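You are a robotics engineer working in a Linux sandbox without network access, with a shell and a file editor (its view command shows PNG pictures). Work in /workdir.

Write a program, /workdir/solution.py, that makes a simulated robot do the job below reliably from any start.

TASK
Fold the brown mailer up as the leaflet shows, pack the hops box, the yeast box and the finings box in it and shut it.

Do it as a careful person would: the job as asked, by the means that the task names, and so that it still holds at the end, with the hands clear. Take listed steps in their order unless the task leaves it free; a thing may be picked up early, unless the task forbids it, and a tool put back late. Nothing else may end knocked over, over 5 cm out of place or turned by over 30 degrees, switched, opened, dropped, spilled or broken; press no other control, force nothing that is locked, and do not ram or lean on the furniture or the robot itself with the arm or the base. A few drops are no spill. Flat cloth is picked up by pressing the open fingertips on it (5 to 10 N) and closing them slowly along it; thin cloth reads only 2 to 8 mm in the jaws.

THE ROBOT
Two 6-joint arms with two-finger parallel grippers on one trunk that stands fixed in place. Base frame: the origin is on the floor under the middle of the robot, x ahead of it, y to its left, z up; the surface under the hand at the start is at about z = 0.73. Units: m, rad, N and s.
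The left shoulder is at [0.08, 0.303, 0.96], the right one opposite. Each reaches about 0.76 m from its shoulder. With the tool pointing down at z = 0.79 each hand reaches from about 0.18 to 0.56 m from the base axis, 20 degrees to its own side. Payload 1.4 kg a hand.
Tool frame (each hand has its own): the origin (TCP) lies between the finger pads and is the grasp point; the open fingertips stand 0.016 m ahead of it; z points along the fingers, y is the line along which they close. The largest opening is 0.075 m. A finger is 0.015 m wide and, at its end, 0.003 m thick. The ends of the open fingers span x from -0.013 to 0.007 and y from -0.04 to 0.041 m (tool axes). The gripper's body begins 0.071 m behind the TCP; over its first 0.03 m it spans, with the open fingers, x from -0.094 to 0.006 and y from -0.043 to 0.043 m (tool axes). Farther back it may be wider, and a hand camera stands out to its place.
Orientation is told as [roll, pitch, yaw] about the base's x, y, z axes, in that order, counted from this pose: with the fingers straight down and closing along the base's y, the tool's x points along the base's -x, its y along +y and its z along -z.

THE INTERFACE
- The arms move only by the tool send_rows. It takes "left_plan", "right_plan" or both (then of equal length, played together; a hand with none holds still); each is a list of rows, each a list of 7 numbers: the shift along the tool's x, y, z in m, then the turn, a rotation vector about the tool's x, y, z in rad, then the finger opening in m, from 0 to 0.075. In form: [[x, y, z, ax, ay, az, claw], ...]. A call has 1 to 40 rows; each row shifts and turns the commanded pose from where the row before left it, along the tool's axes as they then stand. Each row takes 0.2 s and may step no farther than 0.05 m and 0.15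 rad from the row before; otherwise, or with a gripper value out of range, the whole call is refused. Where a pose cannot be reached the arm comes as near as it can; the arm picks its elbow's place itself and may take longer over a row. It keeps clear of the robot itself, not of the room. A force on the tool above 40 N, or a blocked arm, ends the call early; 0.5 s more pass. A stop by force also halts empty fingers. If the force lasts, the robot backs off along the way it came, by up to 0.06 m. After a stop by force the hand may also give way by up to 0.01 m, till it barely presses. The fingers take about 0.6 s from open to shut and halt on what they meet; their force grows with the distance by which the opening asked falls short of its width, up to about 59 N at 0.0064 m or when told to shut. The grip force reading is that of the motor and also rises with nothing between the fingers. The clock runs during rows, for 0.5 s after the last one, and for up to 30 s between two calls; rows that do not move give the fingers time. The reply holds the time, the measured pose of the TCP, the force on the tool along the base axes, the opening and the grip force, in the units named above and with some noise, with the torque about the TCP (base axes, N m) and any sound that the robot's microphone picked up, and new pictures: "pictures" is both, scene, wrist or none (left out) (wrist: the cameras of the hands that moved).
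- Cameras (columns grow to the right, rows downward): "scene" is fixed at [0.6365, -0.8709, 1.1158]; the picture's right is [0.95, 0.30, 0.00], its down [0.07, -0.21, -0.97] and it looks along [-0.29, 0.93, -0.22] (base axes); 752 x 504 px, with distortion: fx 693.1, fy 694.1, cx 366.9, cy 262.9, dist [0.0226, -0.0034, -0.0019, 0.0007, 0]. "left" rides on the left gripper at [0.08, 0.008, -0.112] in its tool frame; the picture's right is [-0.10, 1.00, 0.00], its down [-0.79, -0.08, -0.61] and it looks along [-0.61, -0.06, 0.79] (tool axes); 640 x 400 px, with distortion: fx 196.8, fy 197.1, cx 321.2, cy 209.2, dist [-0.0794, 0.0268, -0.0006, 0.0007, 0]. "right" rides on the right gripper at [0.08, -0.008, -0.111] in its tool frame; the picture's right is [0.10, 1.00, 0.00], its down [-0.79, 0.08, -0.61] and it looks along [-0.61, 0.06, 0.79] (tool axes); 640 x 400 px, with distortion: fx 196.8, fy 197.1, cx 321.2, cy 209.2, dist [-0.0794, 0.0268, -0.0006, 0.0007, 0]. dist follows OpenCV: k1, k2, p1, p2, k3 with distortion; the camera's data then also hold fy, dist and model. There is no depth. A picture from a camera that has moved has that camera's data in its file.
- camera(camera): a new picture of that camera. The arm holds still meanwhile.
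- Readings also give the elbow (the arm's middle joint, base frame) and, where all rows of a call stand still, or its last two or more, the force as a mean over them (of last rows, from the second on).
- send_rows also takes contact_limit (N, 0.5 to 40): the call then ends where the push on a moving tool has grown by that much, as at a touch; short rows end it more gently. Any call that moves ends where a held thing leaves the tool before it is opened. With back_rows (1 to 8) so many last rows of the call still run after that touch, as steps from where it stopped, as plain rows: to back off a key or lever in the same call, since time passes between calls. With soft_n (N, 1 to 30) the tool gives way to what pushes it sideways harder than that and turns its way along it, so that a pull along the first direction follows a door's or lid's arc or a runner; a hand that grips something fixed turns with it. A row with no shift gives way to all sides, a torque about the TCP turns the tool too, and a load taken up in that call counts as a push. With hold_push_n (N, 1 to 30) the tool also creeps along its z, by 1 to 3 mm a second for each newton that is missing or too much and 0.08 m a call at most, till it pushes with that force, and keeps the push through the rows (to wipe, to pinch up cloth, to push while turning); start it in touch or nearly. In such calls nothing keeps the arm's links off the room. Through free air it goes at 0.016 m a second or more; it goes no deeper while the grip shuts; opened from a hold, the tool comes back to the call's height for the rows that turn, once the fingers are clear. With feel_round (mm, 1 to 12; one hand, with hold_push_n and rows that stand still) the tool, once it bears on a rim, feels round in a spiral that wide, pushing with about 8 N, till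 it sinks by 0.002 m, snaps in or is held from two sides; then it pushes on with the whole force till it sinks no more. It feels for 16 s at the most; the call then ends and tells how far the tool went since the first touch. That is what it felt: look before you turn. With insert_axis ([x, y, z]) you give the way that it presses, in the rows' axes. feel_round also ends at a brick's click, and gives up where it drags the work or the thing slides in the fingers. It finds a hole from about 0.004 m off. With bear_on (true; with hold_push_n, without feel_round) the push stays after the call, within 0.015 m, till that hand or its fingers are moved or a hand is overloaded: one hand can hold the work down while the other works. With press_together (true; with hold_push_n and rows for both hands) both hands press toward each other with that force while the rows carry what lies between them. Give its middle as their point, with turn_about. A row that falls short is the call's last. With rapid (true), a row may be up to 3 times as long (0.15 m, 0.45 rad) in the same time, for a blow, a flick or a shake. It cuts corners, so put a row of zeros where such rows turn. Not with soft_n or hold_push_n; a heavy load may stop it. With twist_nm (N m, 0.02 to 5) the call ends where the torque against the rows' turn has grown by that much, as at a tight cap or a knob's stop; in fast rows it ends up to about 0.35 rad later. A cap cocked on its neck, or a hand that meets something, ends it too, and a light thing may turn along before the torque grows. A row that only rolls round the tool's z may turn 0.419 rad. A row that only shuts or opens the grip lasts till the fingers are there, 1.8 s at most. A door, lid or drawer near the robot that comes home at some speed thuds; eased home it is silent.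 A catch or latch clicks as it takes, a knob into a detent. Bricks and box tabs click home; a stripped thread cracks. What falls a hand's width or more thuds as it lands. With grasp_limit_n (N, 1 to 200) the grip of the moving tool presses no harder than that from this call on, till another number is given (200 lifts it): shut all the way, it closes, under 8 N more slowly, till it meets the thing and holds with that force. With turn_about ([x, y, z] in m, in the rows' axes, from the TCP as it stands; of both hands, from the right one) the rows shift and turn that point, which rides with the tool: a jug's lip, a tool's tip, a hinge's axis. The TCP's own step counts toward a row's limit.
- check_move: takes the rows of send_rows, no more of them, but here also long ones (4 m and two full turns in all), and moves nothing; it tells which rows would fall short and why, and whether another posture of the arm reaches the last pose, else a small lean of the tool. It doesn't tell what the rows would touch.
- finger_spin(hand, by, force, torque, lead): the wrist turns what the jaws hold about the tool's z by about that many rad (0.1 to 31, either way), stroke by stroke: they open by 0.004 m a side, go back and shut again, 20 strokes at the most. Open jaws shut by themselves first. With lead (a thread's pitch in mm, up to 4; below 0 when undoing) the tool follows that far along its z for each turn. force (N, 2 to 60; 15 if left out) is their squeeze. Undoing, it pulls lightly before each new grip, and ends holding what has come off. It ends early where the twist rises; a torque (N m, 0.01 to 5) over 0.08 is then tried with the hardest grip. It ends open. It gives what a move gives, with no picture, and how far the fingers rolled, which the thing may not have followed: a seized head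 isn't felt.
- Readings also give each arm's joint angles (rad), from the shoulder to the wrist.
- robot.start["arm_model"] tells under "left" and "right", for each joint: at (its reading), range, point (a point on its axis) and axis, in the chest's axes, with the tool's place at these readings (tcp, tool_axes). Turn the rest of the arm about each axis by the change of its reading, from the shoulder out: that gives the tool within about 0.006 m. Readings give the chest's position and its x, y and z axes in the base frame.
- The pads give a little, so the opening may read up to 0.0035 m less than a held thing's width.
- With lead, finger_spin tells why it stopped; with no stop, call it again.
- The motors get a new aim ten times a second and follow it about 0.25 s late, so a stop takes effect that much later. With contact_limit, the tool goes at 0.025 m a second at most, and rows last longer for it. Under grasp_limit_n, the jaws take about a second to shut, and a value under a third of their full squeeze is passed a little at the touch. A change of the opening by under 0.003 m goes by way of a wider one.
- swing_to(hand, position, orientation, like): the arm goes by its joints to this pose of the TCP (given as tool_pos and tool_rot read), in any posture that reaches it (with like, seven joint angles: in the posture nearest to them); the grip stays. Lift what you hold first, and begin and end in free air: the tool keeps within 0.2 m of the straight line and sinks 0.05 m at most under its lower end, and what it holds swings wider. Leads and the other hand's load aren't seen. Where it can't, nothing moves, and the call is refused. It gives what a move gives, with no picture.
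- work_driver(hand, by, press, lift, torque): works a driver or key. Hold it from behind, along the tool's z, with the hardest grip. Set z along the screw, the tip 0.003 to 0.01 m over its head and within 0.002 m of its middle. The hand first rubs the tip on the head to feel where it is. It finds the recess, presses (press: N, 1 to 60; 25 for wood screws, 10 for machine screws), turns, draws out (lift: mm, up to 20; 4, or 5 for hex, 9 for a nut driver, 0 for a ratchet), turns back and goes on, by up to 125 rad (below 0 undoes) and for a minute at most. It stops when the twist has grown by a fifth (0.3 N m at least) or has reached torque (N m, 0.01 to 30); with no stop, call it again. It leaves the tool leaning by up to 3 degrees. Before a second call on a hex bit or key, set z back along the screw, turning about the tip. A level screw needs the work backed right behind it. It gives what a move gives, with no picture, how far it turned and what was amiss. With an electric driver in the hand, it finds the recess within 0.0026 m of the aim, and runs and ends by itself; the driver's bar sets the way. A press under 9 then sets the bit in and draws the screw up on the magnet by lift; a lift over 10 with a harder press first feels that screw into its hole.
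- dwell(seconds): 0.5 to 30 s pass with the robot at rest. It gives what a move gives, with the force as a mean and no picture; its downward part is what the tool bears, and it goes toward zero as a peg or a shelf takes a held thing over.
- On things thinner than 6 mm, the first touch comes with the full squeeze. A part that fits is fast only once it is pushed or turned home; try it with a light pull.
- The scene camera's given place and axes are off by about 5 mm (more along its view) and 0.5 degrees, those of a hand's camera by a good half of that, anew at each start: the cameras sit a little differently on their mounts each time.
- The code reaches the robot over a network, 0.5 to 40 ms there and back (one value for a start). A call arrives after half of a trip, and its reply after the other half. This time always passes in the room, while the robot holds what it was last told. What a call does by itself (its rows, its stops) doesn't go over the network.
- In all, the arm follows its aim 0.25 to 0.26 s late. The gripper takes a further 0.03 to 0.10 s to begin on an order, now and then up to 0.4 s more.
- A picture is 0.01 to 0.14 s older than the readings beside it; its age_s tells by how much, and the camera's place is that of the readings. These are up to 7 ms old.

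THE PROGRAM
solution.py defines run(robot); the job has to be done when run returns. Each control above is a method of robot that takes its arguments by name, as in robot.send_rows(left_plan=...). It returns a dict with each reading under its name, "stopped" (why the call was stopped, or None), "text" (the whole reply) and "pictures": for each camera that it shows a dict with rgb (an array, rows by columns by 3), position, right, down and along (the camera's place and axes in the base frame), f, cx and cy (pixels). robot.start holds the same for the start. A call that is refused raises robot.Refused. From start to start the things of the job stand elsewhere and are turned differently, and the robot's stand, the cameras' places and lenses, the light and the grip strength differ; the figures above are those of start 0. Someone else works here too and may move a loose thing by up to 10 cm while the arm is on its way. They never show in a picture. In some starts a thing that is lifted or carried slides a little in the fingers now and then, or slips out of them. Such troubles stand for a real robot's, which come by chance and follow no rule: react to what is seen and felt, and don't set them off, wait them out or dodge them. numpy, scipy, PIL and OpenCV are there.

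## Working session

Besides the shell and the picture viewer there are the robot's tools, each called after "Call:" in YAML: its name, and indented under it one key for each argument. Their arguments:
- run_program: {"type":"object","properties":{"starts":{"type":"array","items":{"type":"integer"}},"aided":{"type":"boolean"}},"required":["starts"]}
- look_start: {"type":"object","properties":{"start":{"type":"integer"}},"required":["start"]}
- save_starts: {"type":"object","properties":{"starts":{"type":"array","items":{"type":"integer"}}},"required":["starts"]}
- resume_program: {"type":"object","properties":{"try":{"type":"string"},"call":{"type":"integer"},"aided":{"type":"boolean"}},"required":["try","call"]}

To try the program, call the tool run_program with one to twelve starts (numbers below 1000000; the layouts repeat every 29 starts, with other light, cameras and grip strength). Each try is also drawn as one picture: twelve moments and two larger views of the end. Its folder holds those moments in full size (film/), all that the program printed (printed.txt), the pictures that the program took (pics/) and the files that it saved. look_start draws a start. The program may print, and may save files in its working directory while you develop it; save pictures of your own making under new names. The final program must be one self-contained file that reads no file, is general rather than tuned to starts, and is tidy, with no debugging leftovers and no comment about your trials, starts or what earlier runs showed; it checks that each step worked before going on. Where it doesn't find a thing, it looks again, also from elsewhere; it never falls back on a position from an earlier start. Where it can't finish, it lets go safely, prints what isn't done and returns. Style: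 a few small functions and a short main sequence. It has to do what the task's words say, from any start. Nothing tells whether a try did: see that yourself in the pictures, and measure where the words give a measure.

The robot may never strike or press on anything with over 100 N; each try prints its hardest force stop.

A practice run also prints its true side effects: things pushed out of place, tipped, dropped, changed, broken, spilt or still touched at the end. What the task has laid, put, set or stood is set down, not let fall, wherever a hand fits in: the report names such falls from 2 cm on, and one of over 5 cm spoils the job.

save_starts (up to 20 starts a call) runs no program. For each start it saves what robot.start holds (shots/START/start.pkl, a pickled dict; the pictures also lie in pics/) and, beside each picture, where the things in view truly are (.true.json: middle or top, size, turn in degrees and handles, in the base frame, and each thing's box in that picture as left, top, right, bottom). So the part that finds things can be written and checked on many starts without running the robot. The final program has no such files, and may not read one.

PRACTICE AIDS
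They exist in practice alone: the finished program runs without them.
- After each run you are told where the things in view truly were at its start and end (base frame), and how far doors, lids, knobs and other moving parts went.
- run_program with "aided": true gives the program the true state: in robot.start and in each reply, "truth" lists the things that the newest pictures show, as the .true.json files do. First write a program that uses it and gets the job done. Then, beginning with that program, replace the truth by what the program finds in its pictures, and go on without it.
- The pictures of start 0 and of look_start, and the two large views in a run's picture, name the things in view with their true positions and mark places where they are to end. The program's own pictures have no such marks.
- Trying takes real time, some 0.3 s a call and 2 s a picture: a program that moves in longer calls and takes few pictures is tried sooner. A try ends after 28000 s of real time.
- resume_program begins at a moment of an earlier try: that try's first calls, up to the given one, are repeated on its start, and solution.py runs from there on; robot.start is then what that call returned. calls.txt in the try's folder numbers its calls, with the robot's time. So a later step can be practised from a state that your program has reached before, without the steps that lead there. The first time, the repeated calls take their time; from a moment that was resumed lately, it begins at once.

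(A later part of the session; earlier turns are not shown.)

```bash
cd /workdir && ls -la . src dev && cat mk
```

```text
.:
total 84
drwxr-xr-x 11 agent agent  4096 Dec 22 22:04 .
drwxr-xr-x 22 root  root   4096 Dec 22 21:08 ..
drwxr-xr-x  2 agent agent  4096 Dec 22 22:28 __pycache__
drwxr-xr-x  2 agent agent  4096 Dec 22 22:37 cache
drwxr-xr-x  2 agent agent  4096 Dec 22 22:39 dev
-rwxr-xr-x  1 agent agent   125 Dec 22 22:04 mk
drwxr-xr-x  2 agent agent  4096 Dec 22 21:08 pics
drwxr-xr-x 25 agent agent  4096 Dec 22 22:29 runs
drwxr-xr-x 31 agent agent  4096 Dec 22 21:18 shots
-rw-r--r--  1 agent agent 28882 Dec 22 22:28 solution.py
drwxr-xr-x  2 agent agent  4096 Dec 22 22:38 src
drwxr-xr-x  3 agent agent  4096 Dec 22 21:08 start0
drwxr-xr-x  2 agent agent  4096 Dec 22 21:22 v

dev:
total 160
drwxr-xr-x  2 agent agent  4096 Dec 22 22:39 .
drwxr-xr-x 11 agent agent  4096 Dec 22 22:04 ..
-rw-r--r--  1 agent agent   517 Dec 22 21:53 an1.py
-rw-r--r--  1 agent agent  2455 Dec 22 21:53 an2.py
-rw-r--r--  1 agent agent  2388 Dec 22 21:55 an3.py
-rw-r--r--  1 agent agent   459 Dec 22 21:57 an4.py
-rw-r--r--  1 agent agent   802 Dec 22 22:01 an5.py
-rw-r--r--  1 agent agent  1398 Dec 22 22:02 an6.py
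-rw-r--r--  1 agent agent  1740 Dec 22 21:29 common.py
-rw-r--r--  1 agent agent  1461 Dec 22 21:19 e1.py
-rw-r--r--  1 agent agent  1241 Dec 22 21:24 e2.py
-rw-r--r--  1 agent agent  1558 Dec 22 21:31 e3.py
-rw-r--r--  1 agent agent   924 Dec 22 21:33 e4.py
-rw-r--r--  1 agent agent   400 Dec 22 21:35 e5.py
-rw-r--r--  1 agent agent  1316 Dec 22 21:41 e6.py
-rw-r--r--  1 agent agent  1071 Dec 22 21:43 e7.py
-rw-r--r--  1 agent agent  1198 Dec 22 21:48 e8.py
-rw-r--r--  1 agent agent   498 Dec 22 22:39 ed.py
-rw-r--r--  1 agent agent  4129 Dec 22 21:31 fit0.py
-rw-r--r--  1 agent agent   702 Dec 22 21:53 fk.txt
-rw-r--r--  1 agent agent   675 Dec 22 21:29 geo.py
-rw-r--r--  1 agent agent   964 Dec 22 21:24 kin.py
-rw-r--r--  1 agent agent  5314 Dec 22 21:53 lib0.py
-rw-r--r--  1 agent agent   454 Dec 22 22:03 load.py
-rw-r--r--  1 agent agent   135 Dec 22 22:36 shot.py
-rw-r--r--  1 agent agent 12153 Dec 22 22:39 sim.py
-rw-r--r--  1 agent agent  1026 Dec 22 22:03 t1.py
-rw-r--r--  1 agent agent  1174 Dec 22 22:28 t2.py
-rw-r--r--  1 agent agent  1429 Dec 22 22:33 t3.py
-rw-r--r--  1 agent agent  1647 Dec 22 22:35 t4.py
-rw-r--r--  1 agent agent   782 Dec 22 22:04 x1.py
-rw-r--r--  1 agent agent  1128 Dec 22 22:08 x2.py
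-rw-r--r--  1 agent agent  2137 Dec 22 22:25 x3.py
-rw-r--r--  1 agent agent  1492 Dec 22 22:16 x4.py
-rw-r--r--  1 agent agent  1306 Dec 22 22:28 x5.py
-rw-r--r--  1 agent agent   970 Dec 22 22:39 x6.py

src:
total 44
drwxr-xr-x  2 agent agent  4096 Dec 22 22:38 .
drwxr-xr-x 11 agent agent  4096 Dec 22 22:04 ..
-rw-r--r--  1 agent agent 12000 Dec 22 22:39 a_core.py
-rw-r--r--  1 agent agent 11449 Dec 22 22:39 b_card.py
-rw-r--r--  1 agent agent  1250 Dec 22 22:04 c_survey.py
-rw-r--r--  1 agent agent  1970 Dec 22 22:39 d_moves.py
-rw-r--r--  1 agent agent  3718 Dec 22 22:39 z_dev.py
#!/bin/bash
cat /workdir/src/[a-z]_*.py /workdir/dev/$1.py > /workdir/solution.py; python -m py_compile /workdir/solution.py
```

```bash
cd /workdir && cat src/a_core.py
```

```text
"""Fold the brown mailer, pack the three boxes in it and shut it.

Lengths are in mm and angles in degrees, except for joints (rad). The mailer's own axes are
u (toward the lid), v (to the left) and z (up from the table), from the middle of its base.
A side is +1 for left and -1 for right; most moves are written for the left and mirrored.
"""
import cv2
import numpy as np
from scipy.ndimage import map_coordinates
from scipy.optimize import least_squares
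from scipy.spatial.transform import Rotation

LEFT, RIGHT = SIDES = (1, -1)
SIDE_NAME = {LEFT: "left", RIGHT: "right"}
TABLE_HEIGHT = 730.0


class Trouble(Exception):
    """A step that could not be brought to its end."""


# ---------------------------------------------------------------- geometry

def frame(origin=(0, 0, 0), axes=np.eye(3)):
    matrix = np.eye(4)
    matrix[:3, :3], matrix[:3, 3] = axes, origin
    return matrix


def turned(vector):
    return cv2.Rodrigues(np.asarray(vector, float))[0]


def nudge(six):
    """The frame of a shift (first three numbers) and a rotation vector (last three)."""
    return frame(six[:3], turned(six[3:]))


def on_table(x, y, yaw):
    return frame((x, y, 0), turned((0, 0, np.radians(yaw))))


def carry(matrix, points):
    return np.asarray(points, float) @ matrix[:3, :3].T + matrix[:3, 3]


def difference(start, end):
    """Shift and rotation vector that lead from one frame to another, in the axes of the first."""
    step = np.linalg.inv(start) @ end
    return np.r_[step[:3, 3], Rotation.from_matrix(step[:3, :3]).as_rotvec()]


def cos(degrees):
    return np.cos(np.radians(degrees))


def sin(degrees):
    return np.sin(np.radians(degrees))


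def in_mm(position):
    """A position as the robot tells it, in mm and counted from the table top."""
    return np.asarray(position, float) * 1000 - (0, 0, TABLE_HEIGHT)


# ---------------------------------------------------------------- arms

FINGERS_DOWN = np.diag([-1.0, 1.0, -1.0])
TIP_TO_TCP = frame((0, 0, -16))
WRIST_TO_TIP = np.array([44, 0, 182.5])
JOINT_LOW = np.array([-2.583, -1.536, 0.45, -1.536, 0.035, -2.059])
JOINT_HIGH = np.array([3.019, 2.059, 3.054, 1.536, 3.107, 2.059])
STIFFNESS = np.array([300, 300, 300, 20, 20, 10]) * 1000
FRICTION_LAG = np.array([0.5, 3, 1.5, 8, 7.5, 11]) / 1000
# Errors of an arm: joint offsets, place of its foot, place of its camera, sag and backlash.
TRIM_USUAL = np.r_[np.zeros(18), 4, 2, 8, 4, 2, 2, -1.3, -1, 0, -2.2, -2.1, -3.5] / 1000
TRIM_SPREAD = np.r_[0.02, 0.015, 0.015, [0.04] * 3, 12, 8, 6, 0.006, 0.006, 1e-4, [3] * 3, [0.006] * 3,
                    [0.008] * 4, [0.002] * 2, [0.001] * 6]


def hand_axes(yaw, lean, pitch):
    """Yaw turns the jaws, lean tilts the pads, and pitch swings the fingers in the pads' plane."""
    return Rotation.from_euler("ZXY", (yaw, lean, pitch), degrees=True).as_matrix() @ FINGERS_DOWN


def hand_frame(stop):
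    """The fingertips' frame at a stop: x, y, z, yaw, lean, pitch, opening and the push (N) along x, y, z."""
    return frame(stop[:3], hand_axes(*stop[3:6]))


def opened(stop, opening):
    return np.r_[stop[:6], opening, stop[7:]]


def at_height(stop, z):
    """The same stop at another height, in free air."""
    return np.r_[stop[:2], z, stop[3:7], 0, 0, 0]


class Arm:
    """Kinematics of one arm, with the errors of its readings."""

    def __init__(self, side, reply):
        self.side, self.name = side, SIDE_NAME[side]
        self.foot = frame((60, 300 * side, 960 - TABLE_HEIGHT))
        self.trim = TRIM_USUAL.copy()
        self.drive = np.zeros(6)
        self.read(reply)
        self.restart(self.opening)

    def forward(self, q):
        """The fingertips' frame at these joint angles, seen from the arm's foot."""
        links = (((0, 0, 0), (0, 0, -self.side * q[0])), ((20, 0, 0), (0, q[1], 0)),
                 ((0, 0, 264), (0, q[2], 0)), ((-60, 0, 245), (0, q[3], 0)),
                 ((0, 0, 74), (self.side * (np.pi / 2 - q[4]), 0, 0)), ((0, 0, 0), (0, 0, -self.side * q[5])))
        place, axes = np.zeros(3), np.eye(3)
        for offset, rotation in links:
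            place, axes = place + axes @ offset, axes @ turned(rotation)
        return frame(place + axes @ WRIST_TO_TIP, axes)

    def inverse(self, tip):
        """The joint angles for a fingertip frame that is given from the arm's foot."""
        wrist, fingers, up = carry(tip, -WRIST_TO_TIP), tip[:3, 2], np.array([0, 0, 1.0])
        heading = np.arctan2(wrist[1], wrist[0])
        out = np.array([np.cos(heading), np.sin(heading), 0])
        sideways = np.arcsin(np.clip(fingers @ np.cross(up, out), -1, 1))
        dip = np.arctan2(fingers @ out, fingers[2]) % (2 * np.pi)
        reach, height = wrist @ out - 20 - 74 * np.sin(dip), wrist[2] - 74 * np.cos(dip)
        upper, fore, kink = 264, np.hypot(60, 245), np.arctan2(60, 245)
        bend = np.arccos(np.clip((reach ** 2 + height ** 2 - upper ** 2 - fore ** 2) / (2 * upper * fore), -1, 1))
        shoulder = np.arctan2(reach, height) - np.arctan2(fore * np.sin(bend), upper + fore * np.cos(bend))
        unrolled = out * np.cos(dip) - up * np.sin(dip)
        roll = np.arctan2(np.cross(unrolled, tip[:3, 0]) @ fingers, unrolled @ tip[:3, 0])
        return np.array([-self.side * heading, shoulder, bend + kink, dip - shoulder - bend - kink,
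                         np.pi / 2 + self.side * sideways, -self.side * roll])

    @staticmethod
    def joint_errors(q, drive, trim):
        dip = q[1] + q[2] + q[3]
        load = np.array([np.sin(q[1]), np.sin(q[1] + q[2]), np.sin(dip), -np.cos(q[4]) * np.cos(dip)])
        sag = trim[18:22] * load + np.r_[0, 0, trim[22:24]] * np.tanh(25 * load)
        return trim[:6] + np.r_[0, sag, 0] + trim[24:] * drive

    def true_tip(self, q, drive, trim):
        return self.foot @ nudge(trim[6:12]) @ self.forward(q + self.joint_errors(q, drive, trim))

    def joints_for(self, stop):
        """The joint readings at which the fingertips truly are at a stop."""
        q = self.inverse(np.linalg.inv(self.foot @ nudge(self.trim[6:12])) @ hand_frame(stop))
        return q - self.joint_errors(q, self.drive, self.trim)

    def give(self, q, push):
        """How far the soft joints give when the fingertips push with this force."""
        if not push.any():
            return 0
        levers = np.array([self.forward(q + step)[:3, 3] for step in np.eye(6) / 1000]) - self.forward(q)[:3, 3]
        return levers * 1000 @ push / STIFFNESS

    def room(self, stop):
        """How far (rad) the joints stay from their limits at a stop."""
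        q = self.joints_for(stop)
        return min((q - JOINT_LOW).min(), (JOINT_HIGH - q).min())

    def read(self, reply):
        axes = Rotation.from_euler("xyz", reply[self.name + "_tool_rot"]).as_matrix() @ FINGERS_DOWN
        self.told = frame(in_mm(reply[self.name + "_tool_pos"]), axes) @ np.linalg.inv(TIP_TO_TCP)
        self.q = self.inverse(np.linalg.inv(self.foot) @ self.told)
        self.opening = reply[self.name + "_gripper_width"] * 1000

    @property
    def tip(self):
        return self.true_tip(self.q, self.drive, self.trim)

    def restart(self, opening):
        """Count the next rows from where the arm stands."""
        angles = Rotation.from_matrix(self.tip[:3, :3] @ FINGERS_DOWN).as_euler("ZXY", degrees=True)
        self.stop = np.r_[self.tip[:3, 3], angles, opening, 0, 0, 0]
        self.aim, self.sent = self.q, self.told @ TIP_TO_TCP

    def row(self, stop):
        """The row that leads on to a stop, aimed ahead by what the push and the joints' friction take."""
        q = self.joints_for(stop)
        self.drive = np.clip(self.drive + (q - self.aim) / 0.004, -1, 1)
        target = self.foot @ self.forward(q + FRICTION_LAG * self.drive + self.give(q, stop[7:])) @ TIP_TO_TCP
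        step = difference(self.sent, target)
        self.stop, self.aim, self.sent = stop, q, target
        return np.r_[step[:3] / 1000, step[3:], np.clip(stop[6], 0, 75) / 1000].tolist()


class Picture:
    """A picture, with the camera's place as well as it is known."""

    def __init__(self, data, arm=None):
        self.rgb, self.arm = np.asarray(data["rgb"]), arm
        self.lens = np.array([[data["f"], 0, data["cx"]], [0, data.get("fy", data["f"]), data["cy"]], [0, 0, 1.0]])
        self.distortion = np.array(data.get("dist", np.zeros(5)), float)
        self.mount = frame(in_mm(data["position"]), np.array([data["right"], data["down"], data["along"]]).T)
        self.logs = np.log(cv2.GaussianBlur(self.rgb.astype(np.float32), (0, 0), 0.7) + 6)
        if arm:
            self.mount = np.linalg.inv(arm.told) @ self.mount
            self.q, self.drive, self.opening = arm.q, arm.drive, arm.opening

    def camera(self, trim=None):
        if not self.arm:
            return self.mount
        trim = self.arm.trim if trim is None else trim
        return self.arm.true_tip(self.q, self.drive, trim) @ self.mount @ nudge(trim[12:18])

    def project(self, camera, points):
        seen = (points - camera[:3, 3]) @ camera[:3, :3]
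        depth = np.maximum(seen[..., 2], 1.0)
        x, y = seen[..., 0] / depth, seen[..., 1] / depth
        k1, k2, p1, p2, k3 = self.distortion
        r = np.minimum(x * x + y * y, 6.0)
        gain = 1 + r * (k1 + r * (k2 + r * k3))
        x, y = x * gain + 2 * p1 * x * y + p2 * (r + 2 * x * x), y * gain + p1 * (r + 2 * y * y) + 2 * p2 * x * y
        return np.stack([x, y], -1) * np.diag(self.lens)[:2] + self.lens[:2, 2]

    def shows(self, pixels, border=4):
        return ((pixels > border) & (pixels < np.array(self.rgb.shape[1::-1]) - 1 - border)).all(-1)


class Rig:
    """Both arms and the cameras."""

    def __init__(self, robot):
        self.robot, self.reply = robot, robot.start
        self.arms = {side: Arm(side, robot.start) for side in SIDES}

    def take(self, reply):
        self.reply = reply
        for arm in self.arms.values():
            arm.read(reply)

    def pictures(self):
        arms = {arm.name: arm for arm in self.arms.values()}
        return [Picture(data, arms.get(name)) for name, data in self.reply["pictures"].items()]

    def move(self, ways, speed=200, pictures="none", **options):
        """Lead each hand through its stops (ways: side -> stops), in step. False if that was cut short."""
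        plans = {side: [] for side in ways}
        for stops in zip(*ways.values()):
            legs = [(side, self.arms[side].stop, np.asarray(stop, float)) for side, stop in zip(ways, stops)]
            count = int(max(max(np.linalg.norm((b - a)[:3]) / (0.2 * speed), np.abs(b - a)[3:6].sum() / 7)
                            + np.abs(b - a)[7:] @ (0.3, 0.3, 0.1)
                            for _, a, b in legs)) + 1
            for side, a, b in legs:
                for k in range(1, count + 1):
                    plans[side].append(self.arms[side].row(opened(a + (b - a) * k / count, b[6])))
        total = len(next(iter(plans.values())))
        for first in range(0, total, 40):
            rows = {SIDE_NAME[side] + "_plan": plan[first:first + 40] for side, plan in plans.items()}
            self.take(self.robot.send_rows(pictures=pictures if first + 40 >= total else "none", **rows, **options))
            if self.reply["stopped"] or "out of reach" in self.reply["text"]:
                for side in ways:
                    self.arms[side].restart(self.arms[side].stop[6])
                return False
        return True

    def swing(self, side, stop):
        """Go to a stop in free air by the joints; this also fixes the pose that rows count from."""
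        arm = self.arms[side]
        arm.row(opened(stop, arm.stop[6]))
        position = (arm.sent[:3, 3] + (0, 0, TABLE_HEIGHT)) / 1000
        angles = Rotation.from_matrix(arm.sent[:3, :3] @ FINGERS_DOWN).as_euler("xyz")
        self.take(self.robot.swing_to(hand=arm.name, position=position.tolist(), orientation=angles.tolist()))

    def wait(self, seconds):
        self.take(self.robot.dwell(seconds=seconds))
```

```bash
cd /workdir && cat src/b_card.py src/c_survey.py src/d_moves.py src/z_dev.py
```

```text
# ---------------------------------------------------------------- the mailer

def both_halves(half):
    return half + [(u, -v) for u, v in half[::-1]]


def cut_panels():
    """Each panel of the blank: its parent, a point of its crease, the way it extends, its outline."""
    panels = {
        "base": (None, (0, 0), (1, 0), both_halves([(61.4, 98.3), (-61.4, 98.3)])),
        "front": ("base", (-61.4, 0), (-1, 0), both_halves([(-61.4, 95), (-130.3, 95)])),
        "back": ("base", (61.4, 0), (1, 0), both_halves([(61.4, 95), (130.4, 95)])),
        "lid": ("back", (130.4, 0), (1, 0), both_halves([(130.4, 87), (250.1, 87)])),
        "tuck": ("lid", (250.1, 0), (1, 0), both_halves([(250.1, 83), (292, 82), (302, 79), (309, 72), (312, 62)]))}
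    ear = [(64.5, 95), (64.5, 150), (68, 153.5), (113, 153.5), (126.5, 131), (129.5, 95)]
    inner = [(58, 174.3), (55.5, 242), (44, 242), (43, 245.5), (22, 245.5), (21, 242)]
    wing = [(134, 87), (137, 106), (146, 120), (162, 135), (182, 148), (222, 148), (243, 87)]
    for side in SIDES:
        for name, parent, crease, outline in (
                ("front ear", "front", 95, [(-u, v) for u, v in ear]),
                ("back ear", "back", 95, ear),
                ("outer", "base", 98.3, [(62, 98.3), (62, 167.3), (-62, 167.3), (-62, 98.3)]),
                ("top", ("outer", side), 167.3, [(58, 167.3), (58, 174.3), (-58, 174.3), (-58, 167.3)]),
                ("inner", ("top", side), 174.3, inner + [(-u, v) for u, v in inner[::-1]]),
                ("wing", "lid", 87, wing)):
            panels[name, side] = parent, (0, crease * side), (0, side), [(u, v * side) for u, v in outline]
    return panels


def rim_of(outline, spacing=5):
    """Points along an outline and the outward direction at each."""
    corners = np.array(outline, float)
    sense = np.sign(cv2.contourArea(corners.astype(np.float32), oriented=True))
    points, normals = [], []
    for a, b in zip(corners, np.roll(corners, -1, 0)):
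        length = np.linalg.norm(b - a)
        count = int(length / spacing) if length > 7.5 else 0
        for k in range(count):
            points.append((*(a + (b - a) * (k + 0.5) / count), 1.5))
            normals.append(np.array([b[1] - a[1], a[0] - b[0], 0]) * sense / length)
    return np.array(points), np.array(normals)


PANELS = cut_panels()
RIMS = {name: rim_of(panel[3]) for name, panel in PANELS.items()}
HULLS = {name: rim_of(cv2.convexHull(np.float32(panel[3]))[:, 0], 7.5) for name, panel in PANELS.items()}
HULLS = {name: np.unique(np.c_[n, (p * n).sum(1)].round(4), axis=0) for name, (p, n) in HULLS.items()}


class Mailer:
    """Where the mailer lies (x, y, yaw) and how far each crease is folded."""

    def __init__(self, place, folds=None):
        self.place = np.array(place, float)
        self.folds = dict(folds or dict.fromkeys(PANELS, 0.0))

    def frames(self):
        """For each panel, the frame that takes it from the flat blank to where it is."""
        frames = {None: on_table(*self.place)}
        for name, (parent, crease, way, _) in PANELS.items():
            axes = turned(np.radians(self.folds[name]) * np.array([way[1], -way[0], 0]))
            pivot = np.array([*crease, 1.5])
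            frames[name] = frames[parent] @ frame(pivot - axes @ pivot, axes)
        del frames[None]
        return frames

    def rims(self):
        """Points on the panels' rims, with the outward direction and the face's normal at each."""
        parts = [(carry(matrix, RIMS[name][0]), RIMS[name][1] @ matrix[:3, :3].T,
                  np.tile(matrix[:3, 2], (len(RIMS[name][0]), 1))) for name, matrix in self.frames().items()]
        return [np.concatenate(column) for column in zip(*parts)]

    def hit(self, eye, points):
        """Whether the ray from the eye through each point meets card."""
        met = np.zeros(len(points), bool)
        for name, matrix in self.frames().items():
            start, rays = carry(np.linalg.inv(matrix), eye), (points - eye) @ matrix[:3, :3]
            reach = (1.5 - start[2]) / (rays[:, 2] + 1e-9)
            spots = start + rays * reach[:, None]
            met |= (reach > 0) & (spots @ HULLS[name][:, :3].T < HULLS[name][:, 3] + 0.5).all(1)
        return met

    def stop(self, side, u, v, z, yaw=0, lean=0, pitch=0, opening=0, finger=0, push=(0, 0, 0)):
        """A stop for a hand, given for the left side in the mailer's axes and mirrored for the right.

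        With finger +1 or -1 the place is that of the pad on the hand's +y or -y side."""
        middle = np.array([u, v, z]) - hand_axes(yaw, lean, pitch)[:, 1] * finger * opening / 2
        place = carry(on_table(*self.place), middle * (1, side, 1))
        force = on_table(*self.place)[:3, :3] @ np.multiply(push, (1, side, 1))
        return np.r_[place, self.place[2] + yaw * side, lean * side, pitch, opening, force]


# ---------------------------------------------------------------- seeing the card

class Edges:
    """The mailer's outline against the table, sought in a picture near where it is expected."""

    def __init__(self, picture, camera, mailer, search):
        points, outward, faces = mailer.rims()
        eye = camera[:3, 3]
        along = np.cross(outward, faces)
        beyond = np.cross(along, points - eye)
        beyond *= (np.sign((beyond * outward).sum(1)) / np.linalg.norm(beyond, axis=1))[:, None]
        offsets = faces * 1.5 * np.sign((faces * beyond).sum(1))[:, None]
        points = points + offsets
        pixels = picture.project(camera, points)
        chosen = np.flatnonzero(picture.shows(pixels))
        scale = np.linalg.norm(points - eye, axis=1)[:, None] / picture.lens[0, 0]
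        for margin in (1, 4):
            chosen = chosen[~mailer.hit(eye, (points + beyond * margin * scale)[chosen])]
        points, pixels = points[chosen], pixels[chosen]
        across = (picture.project(camera, points + along[chosen]) - pixels)[:, ::-1] * (1, -1)
        sense = np.sign(((picture.project(camera, points + beyond[chosen]) - pixels) * across).sum(1))
        across *= (sense / (np.linalg.norm(across, axis=1) + 1e-9))[:, None]
        shift, found = self.seek(picture, pixels, across, search)
        self.picture, self.expected, self.index = picture, chosen, chosen[found]
        self.offsets, self.across = offsets[self.index], across[found]
        self.pixels = (pixels + shift[:, None] * across)[found]

    @staticmethod
    def seek(picture, pixels, across, search):
        """Along each line, the sharpest step from the darker, redder card to the table."""
        steps = np.arange(-search - 4, search + 4.01, 0.5)
        spots = pixels[:, None] + steps[None, :, None] * across[:, None]
        red, green, blue = (map_coordinates(picture.logs[..., k], [spots[..., 1], spots[..., 0]], order=1,
                                            mode="nearest") for k in range(3))
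        warmth, redness = red - blue, red - green
        likely = (warmth[:, 16:] > 0.2) & (warmth[:, :-16] > 0.25) & (redness[:, :-16] - redness[:, 16:] > 0.03)
        slope = green[:, 10:-6] - green[:, 6:-10]
        rows, best = np.arange(len(pixels)), np.where(likely, slope, 0)[:, 1:-1].argmax(1) + 1
        before, peak, after = slope[rows, best - 1], slope[rows, best], slope[rows, best + 1]
        fine = np.clip(0.25 * (before - after) / (before - 2 * peak + after - 1e-9), -0.25, 0.25)
        return steps[8:-8][best] + fine, likely[rows, best] & (peak > 0.06)

    def misses(self, camera, points):
        """How far (pixels) the rim points are from the edges that were found."""
        pixels = self.picture.project(camera, points[self.index] + self.offsets)
        return ((pixels - self.pixels) * self.across).sum(1)


def robust_fit(misses, values, usual, spread, noise, outlier=1, rounds=4):
    """Values that make the misses small, heeding outliers little, and their covariance."""
    for _ in range(rounds):
        now = misses(values)
        slopes = np.array([(misses(values + step) - now) / step.sum() for step in np.diag(spread * 1e-3)]).T
        weights = 1 / (noise ** 2 + (now / outlier) ** 2)
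        covariance = np.linalg.inv(slopes.T @ (slopes * weights[:, None]) + np.diag(spread ** -2.0))
        values = values - covariance @ (slopes.T @ (weights * now) + (values - usual) / spread ** 2)
    return values, covariance


def place_camera(picture, mailer):
    """Where the camera truly is, going by the flat blank: its frame, the covariance, the edges that agree."""
    camera, points, error = picture.camera(), mailer.rims()[0], np.zeros(6)
    for search in (24, 16, 10, 6, 4, 3):
        edges = Edges(picture, camera @ nudge(error), mailer, search)
        spread = np.r_[[12] * 3, [0.05] * 3] * (0.45 if search > 6 else 1)
        error, covariance = robust_fit(lambda x: edges.misses(camera @ nudge(x), points), error, 0, spread,
                                       max(0.5, search / 6), rounds=6)
    camera = camera @ nudge(error)
    return camera, covariance, int((np.abs(edges.misses(camera, points)) < 1).sum())


def finger_marks(picture):
    """Points on the fingertips, in the hand's frame, with the pixels at which they show."""
    for finger in (1, -1):
        mark = np.array([7.2, finger * (picture.opening / 2 + 1.1), -3])
        x, y = np.round(picture.project(picture.mount, mark)).astype(int) - 14
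        crop = cv2.resize(picture.rgb[y:y + 28, x:x + 28].max(2).astype(np.float32), None, fx=5, fy=5,
                          interpolation=cv2.INTER_CUBIC)
        dark, light = np.percentile(crop[-20:], 8), np.median(crop[:50])
        mask = crop < (dark + light) / 2
        top = np.argmax(mask.sum(1) >= 6)
        if light > 2 * dark and 5 < top < 120 and 6 <= mask[top + 6].sum() < 40:
            yield mark, np.array([x, y]) + (np.array([np.flatnonzero(mask[top + 6]).mean(), top]) - 2) / 5


def calibrate(rig, mailer, sightings):
    """Fit both arms' errors and the blank's place to pictures of the flat blank.

    A sighting is a picture, the camera's frame in the mailer's axes and that frame's covariance."""
    arms, size = list(rig.arms.values()), len(TRIM_USUAL)
    slack = np.diag(np.r_[[0.4] * 3, [0.0015] * 3] ** 2)
    weights = [np.linalg.cholesky(np.linalg.inv(4 * covariance + slack)).T for _, _, covariance in sightings]
    marks = [(picture, *mark) for picture, _, _ in sightings if picture.opening > 70 for mark in finger_marks(picture)]

    def misses(values):
        trims = {arm: TRIM_USUAL + TRIM_SPREAD * values[k * size:(k + 1) * size] for k, arm in enumerate(arms)}
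        blank = on_table(*(mailer.place + values[-3:]))
        views = [weight @ difference(blank @ camera, picture.camera(trims[picture.arm]))
                 for (picture, camera, _), weight in zip(sightings, weights)]
        tips = [(picture.project(picture.mount @ nudge(trims[picture.arm][12:18]), mark) - pixel) / 0.5
                for picture, mark, pixel in marks]
        return np.concatenate(views + tips)

    values = np.concatenate([(arm.trim - TRIM_USUAL) / TRIM_SPREAD for arm in arms] + [np.zeros(3)])
    for outlier in (30, 6, 3, 2.5):
        values, _ = robust_fit(misses, values, 0, np.r_[np.ones(2 * size), 50, 50, 10], 1, outlier, rounds=1)
    for k, arm in enumerate(arms):
        arm.trim = TRIM_USUAL + TRIM_SPREAD * values[k * size:(k + 1) * size]
    quality = np.median(np.abs(misses(values)))
    mailer.place += values[-3:]
    return quality


# Views of the flat blank: a sideways shift of both hands, then x, y, z, yaw, lean and pitch of the left one.
SURVEY = ((0, -30, 170, 170, 0, -10, 0), (-80, 20, 140, 90, -80, 0, -25), (-90, 60, 140, 130, -40, -20, -20),
          (-70, -30, 140, 80, 20, -30, 0), (0, 30, 150, 70, -90, 10, 0), (80, 80, 150, 90, 0, -25, -15),
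          (90, -20, 140, 130, -70, -15, -10), (70, 40, 140, 80, -20, 0, 8), (0, -20, 150, 70, 10, -5, -25),
          (0, 50, 170, 150, -60, 15, 5))


def survey(rig, mailer):
    """Look at the flat blank from many postures, to learn where the hands truly are."""
    anchor = Mailer((np.clip(mailer.place[0], 330, 360), np.clip(mailer.place[1], -50, 50), 0))
    sightings = []
    for shift, u, v, z, *angles in SURVEY:
        stops = {side: anchor.stop(side, u, v + shift * side, z, *angles, opening=75) for side in SIDES}
        rig.move({side: [stop] * 2 for side, stop in stops.items()}, pictures="wrist")
        for picture in rig.pictures():
            camera, covariance, agreeing = place_camera(picture, mailer)
            if agreeing > 80:
                sightings.append((picture, np.linalg.inv(on_table(*mailer.place)) @ camera, covariance))
    print(len(sightings), calibrate(rig, mailer, sightings))


# ---------------------------------------------------------------- basic moves

TRAVEL_HEIGHT = 130


def way_to(rig, side, stop, height=TRAVEL_HEIGHT):
    """Stops that lead up, across and down to a stop."""
    now = rig.arms[side].stop
    return [at_height(now, max(now[2], height)), at_height(stop, max(stop[2], height)), stop]


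def travel(rig, stops, height=TRAVEL_HEIGHT, **options):
    return rig.move({side: way_to(rig, side, stop, height) for side, stop in stops.items()}, **options)


def rest_stop(side):
    return Mailer((0, 0, 0)).stop(side, 330, 290, 170, -35, 0, -10, 75)


def across(mailer, side, u, v, yaw=0, finger=1, pitch=-15):
    """Stops for a finger that works across the crease at (u, v): so far out from it, so high, leaning so."""
    out = hand_axes(yaw, 0, 0)[:2, 1] * finger

    def stop(distance, z, lean, opening=0, inward=0, down=0):
        return mailer.stop(side, *((u, v) + out * distance), z, yaw, lean * finger, pitch, opening, finger,
                           (*(-out * inward), -down))
    return stop


def lift_edge(rig, side, flap, length, hold, angle, follow=0.5):
    """Bend a flap up off the table by friction on its edge, while the other hand holds the card down."""
    travel(rig, {side: flap(length + 5, 9, -14, 60), -side: at_height(hold, 12)})
    rig.move({side: [flap(length + 5, 0, -14, 60, 0, 3)], -side: [hold]}, speed=30)
    rig.move({side: [flap(length, 0, -14, 50, 6, 3)] * 2})
    show(rig, D.m, "met %s" % rig.reply[SIDE_NAME[side] + "_ft_force"], side, -side)
    rig.move({side: [flap(length * cos(a), length * sin(a), follow * a - 14, 50, 6 * cos(a), 6 * sin(a) - 1)
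                     for a in np.linspace(0, angle, 6)[1:]]}, speed=50)
    show(rig, D.m, "lifted %s" % rig.reply[SIDE_NAME[-side] + "_ft_force"], side)
    rig.move({side: [flap(length * cos(angle) + 8, length * sin(angle), follow * angle - 14, 50),
                     flap(length + 14, length * sin(angle), -14, 50)]})

# ---- dev
LOCAL=False
import os,pickle,time,traceback
np.set_printoptions(precision=1,suppress=True,linewidth=220)
START=int(os.getcwd().split('start')[-1].split('/')[0]) if 'start' in os.getcwd() else -1
TN={'front wall':'front','back wall':'back','lid':'lid','tuck flap':'tuck'}
for _s in SIDES:
    for _a,_b in (('front ear','front ear'),('back ear','back ear'),('outer wall','outer'),('wall top','top'),('inner wall','inner'),('lid wing','wing')): TN[SIDE_NAME[_s]+' '+_a]=(_b,_s)
def short(k): return k[:2].upper() if isinstance(k,str) else SIDE_NAME[k[1]][0]+''.join(w[0] for w in k[0].split())
class D:
    log=[];folds=dict.fromkeys(PANELS,0.0);place=np.zeros(3);tilt=0;z=0;sounds=[];n=0;things={};seen=set()
_take=Rig.take
def take(self,reply):
    _take(self,reply);D.n+=1
    if 'truth' in reply:
        D.seen=set()
        for t in reply['truth']:
            n=t['name'].replace('brown mailer ','');D.things[n]=t
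            if n in TN: D.folds[TN[n]]=t['now'];D.seen.add(TN[n])
            if n=='brown mailer': D.place=np.array([t['centre'][0]*1000,t['centre'][1]*1000,(t['yaw']+270)%360-180]);D.tilt=t['tilt'];D.z=t['centre'][2]*1000-731
    extra=[l for l in reply['text'].split('\n') if l and not l.startswith(('t:','left_','right_','chest','left joints','right joints','stops so far'))]
    if extra: print('   #%d'%D.n,' / '.join(extra)[:200])
    D.log.append(dict(n=D.n,t=reply['t'],folds=dict(D.folds),place=D.place,tilt=D.tilt,z=D.z,pictures=[p for p in self.pictures() if not p.__dict__.pop('logs') is None],tips={s:a.tip for s,a in self.arms.items()},stops={s:a.stop for s,a in self.arms.items()},lag={s:a.aim-a.q for s,a in self.arms.items()},opening={s:a.opening for s,a in self.arms.items()},force={s:reply[a.name+'_ft_force'] for s,a in self.arms.items()},things=dict(D.things)))
Rig.take=take
def show(rig,m,tag,*sides):
    M=np.linalg.inv(on_table(*m.place));out=[]
    for s in sides:
        a=rig.arms[s];out.append('%s e%s w%.1f'%(a.name[0],(M[:3,:3]@(a.tip[:3,3]-a.stop[:3])).round(0).astype(int),a.opening))
    d=np.r_[carry(M,[*D.place[:2],0])[:2],D.place[2]-m.place[2]].round(0).astype(int)
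    print(D.n,tag,*out,'m',d,*(['tilt',D.tilt,'z%.0f'%D.z] if D.tilt or abs(D.z)>1 else []),' '.join('%s%s%.0f'%(short(k),'=' if k in D.seen else '~',v) for k,v in D.folds.items() if abs(v)>0.9))
def keep(rig,*state):
    pickle.dump((rig.arms,D.n,D.folds,state),open('/workdir/cache/state_%d_%d.pkl'%(START,D.n),'wb'));print('kept',D.n)
def restore(robot,n):
    rig=Rig(robot);rig.arms,D.n,D.folds,state=pickle.load(open('/workdir/cache/state_%d_%d.pkl'%(START,n),'rb'));D.n-=1;rig.take(robot.start);return (rig,*state)
def sync(m): m.place=D.place.copy();m.folds=dict(D.folds)
def begin(robot):
    rig=Rig(robot);D.n=-1;rig.take(robot.start);m=Mailer(D.place)
    for s in sorted(SIDES,key=lambda s:-s*rig.arms[s].stop[1]): rig.swing(s,np.array([340,260*s,180,0,0,0,75.,0,0,0]))
    f='/workdir/cache/cal_%d.pkl'%START
    if os.path.exists(f):
        tr,m.place=pickle.load(open(f,'rb'))
        for s in SIDES: rig.arms[s].trim=tr[s]
    else:
        survey(rig,m)
        G=on_table(*D.place)@np.linalg.inv(on_table(*m.place[:2],D.place[2]))
        for a in rig.arms.values(): a.trim[6:8]+=G[:2,3]
        m.place[:2]=D.place[:2]
        pickle.dump(({s:a.trim for s,a in rig.arms.items()},m.place),open(f,'wb'))
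    return rig,m
def run(robot):
    try: trial(robot)
    except Exception: traceback.print_exc()
    pickle.dump(D.log,open('log.pkl','wb')) if False else pickle.dump([{**e,'pictures':[dict(rgb=p.rgb,lens=p.lens,distortion=p.distortion,mount=p.camera(),name=p.arm.name if p.arm else 'scene') for p in e['pictures']]} for e in D.log],open('log.pkl','wb'))
```

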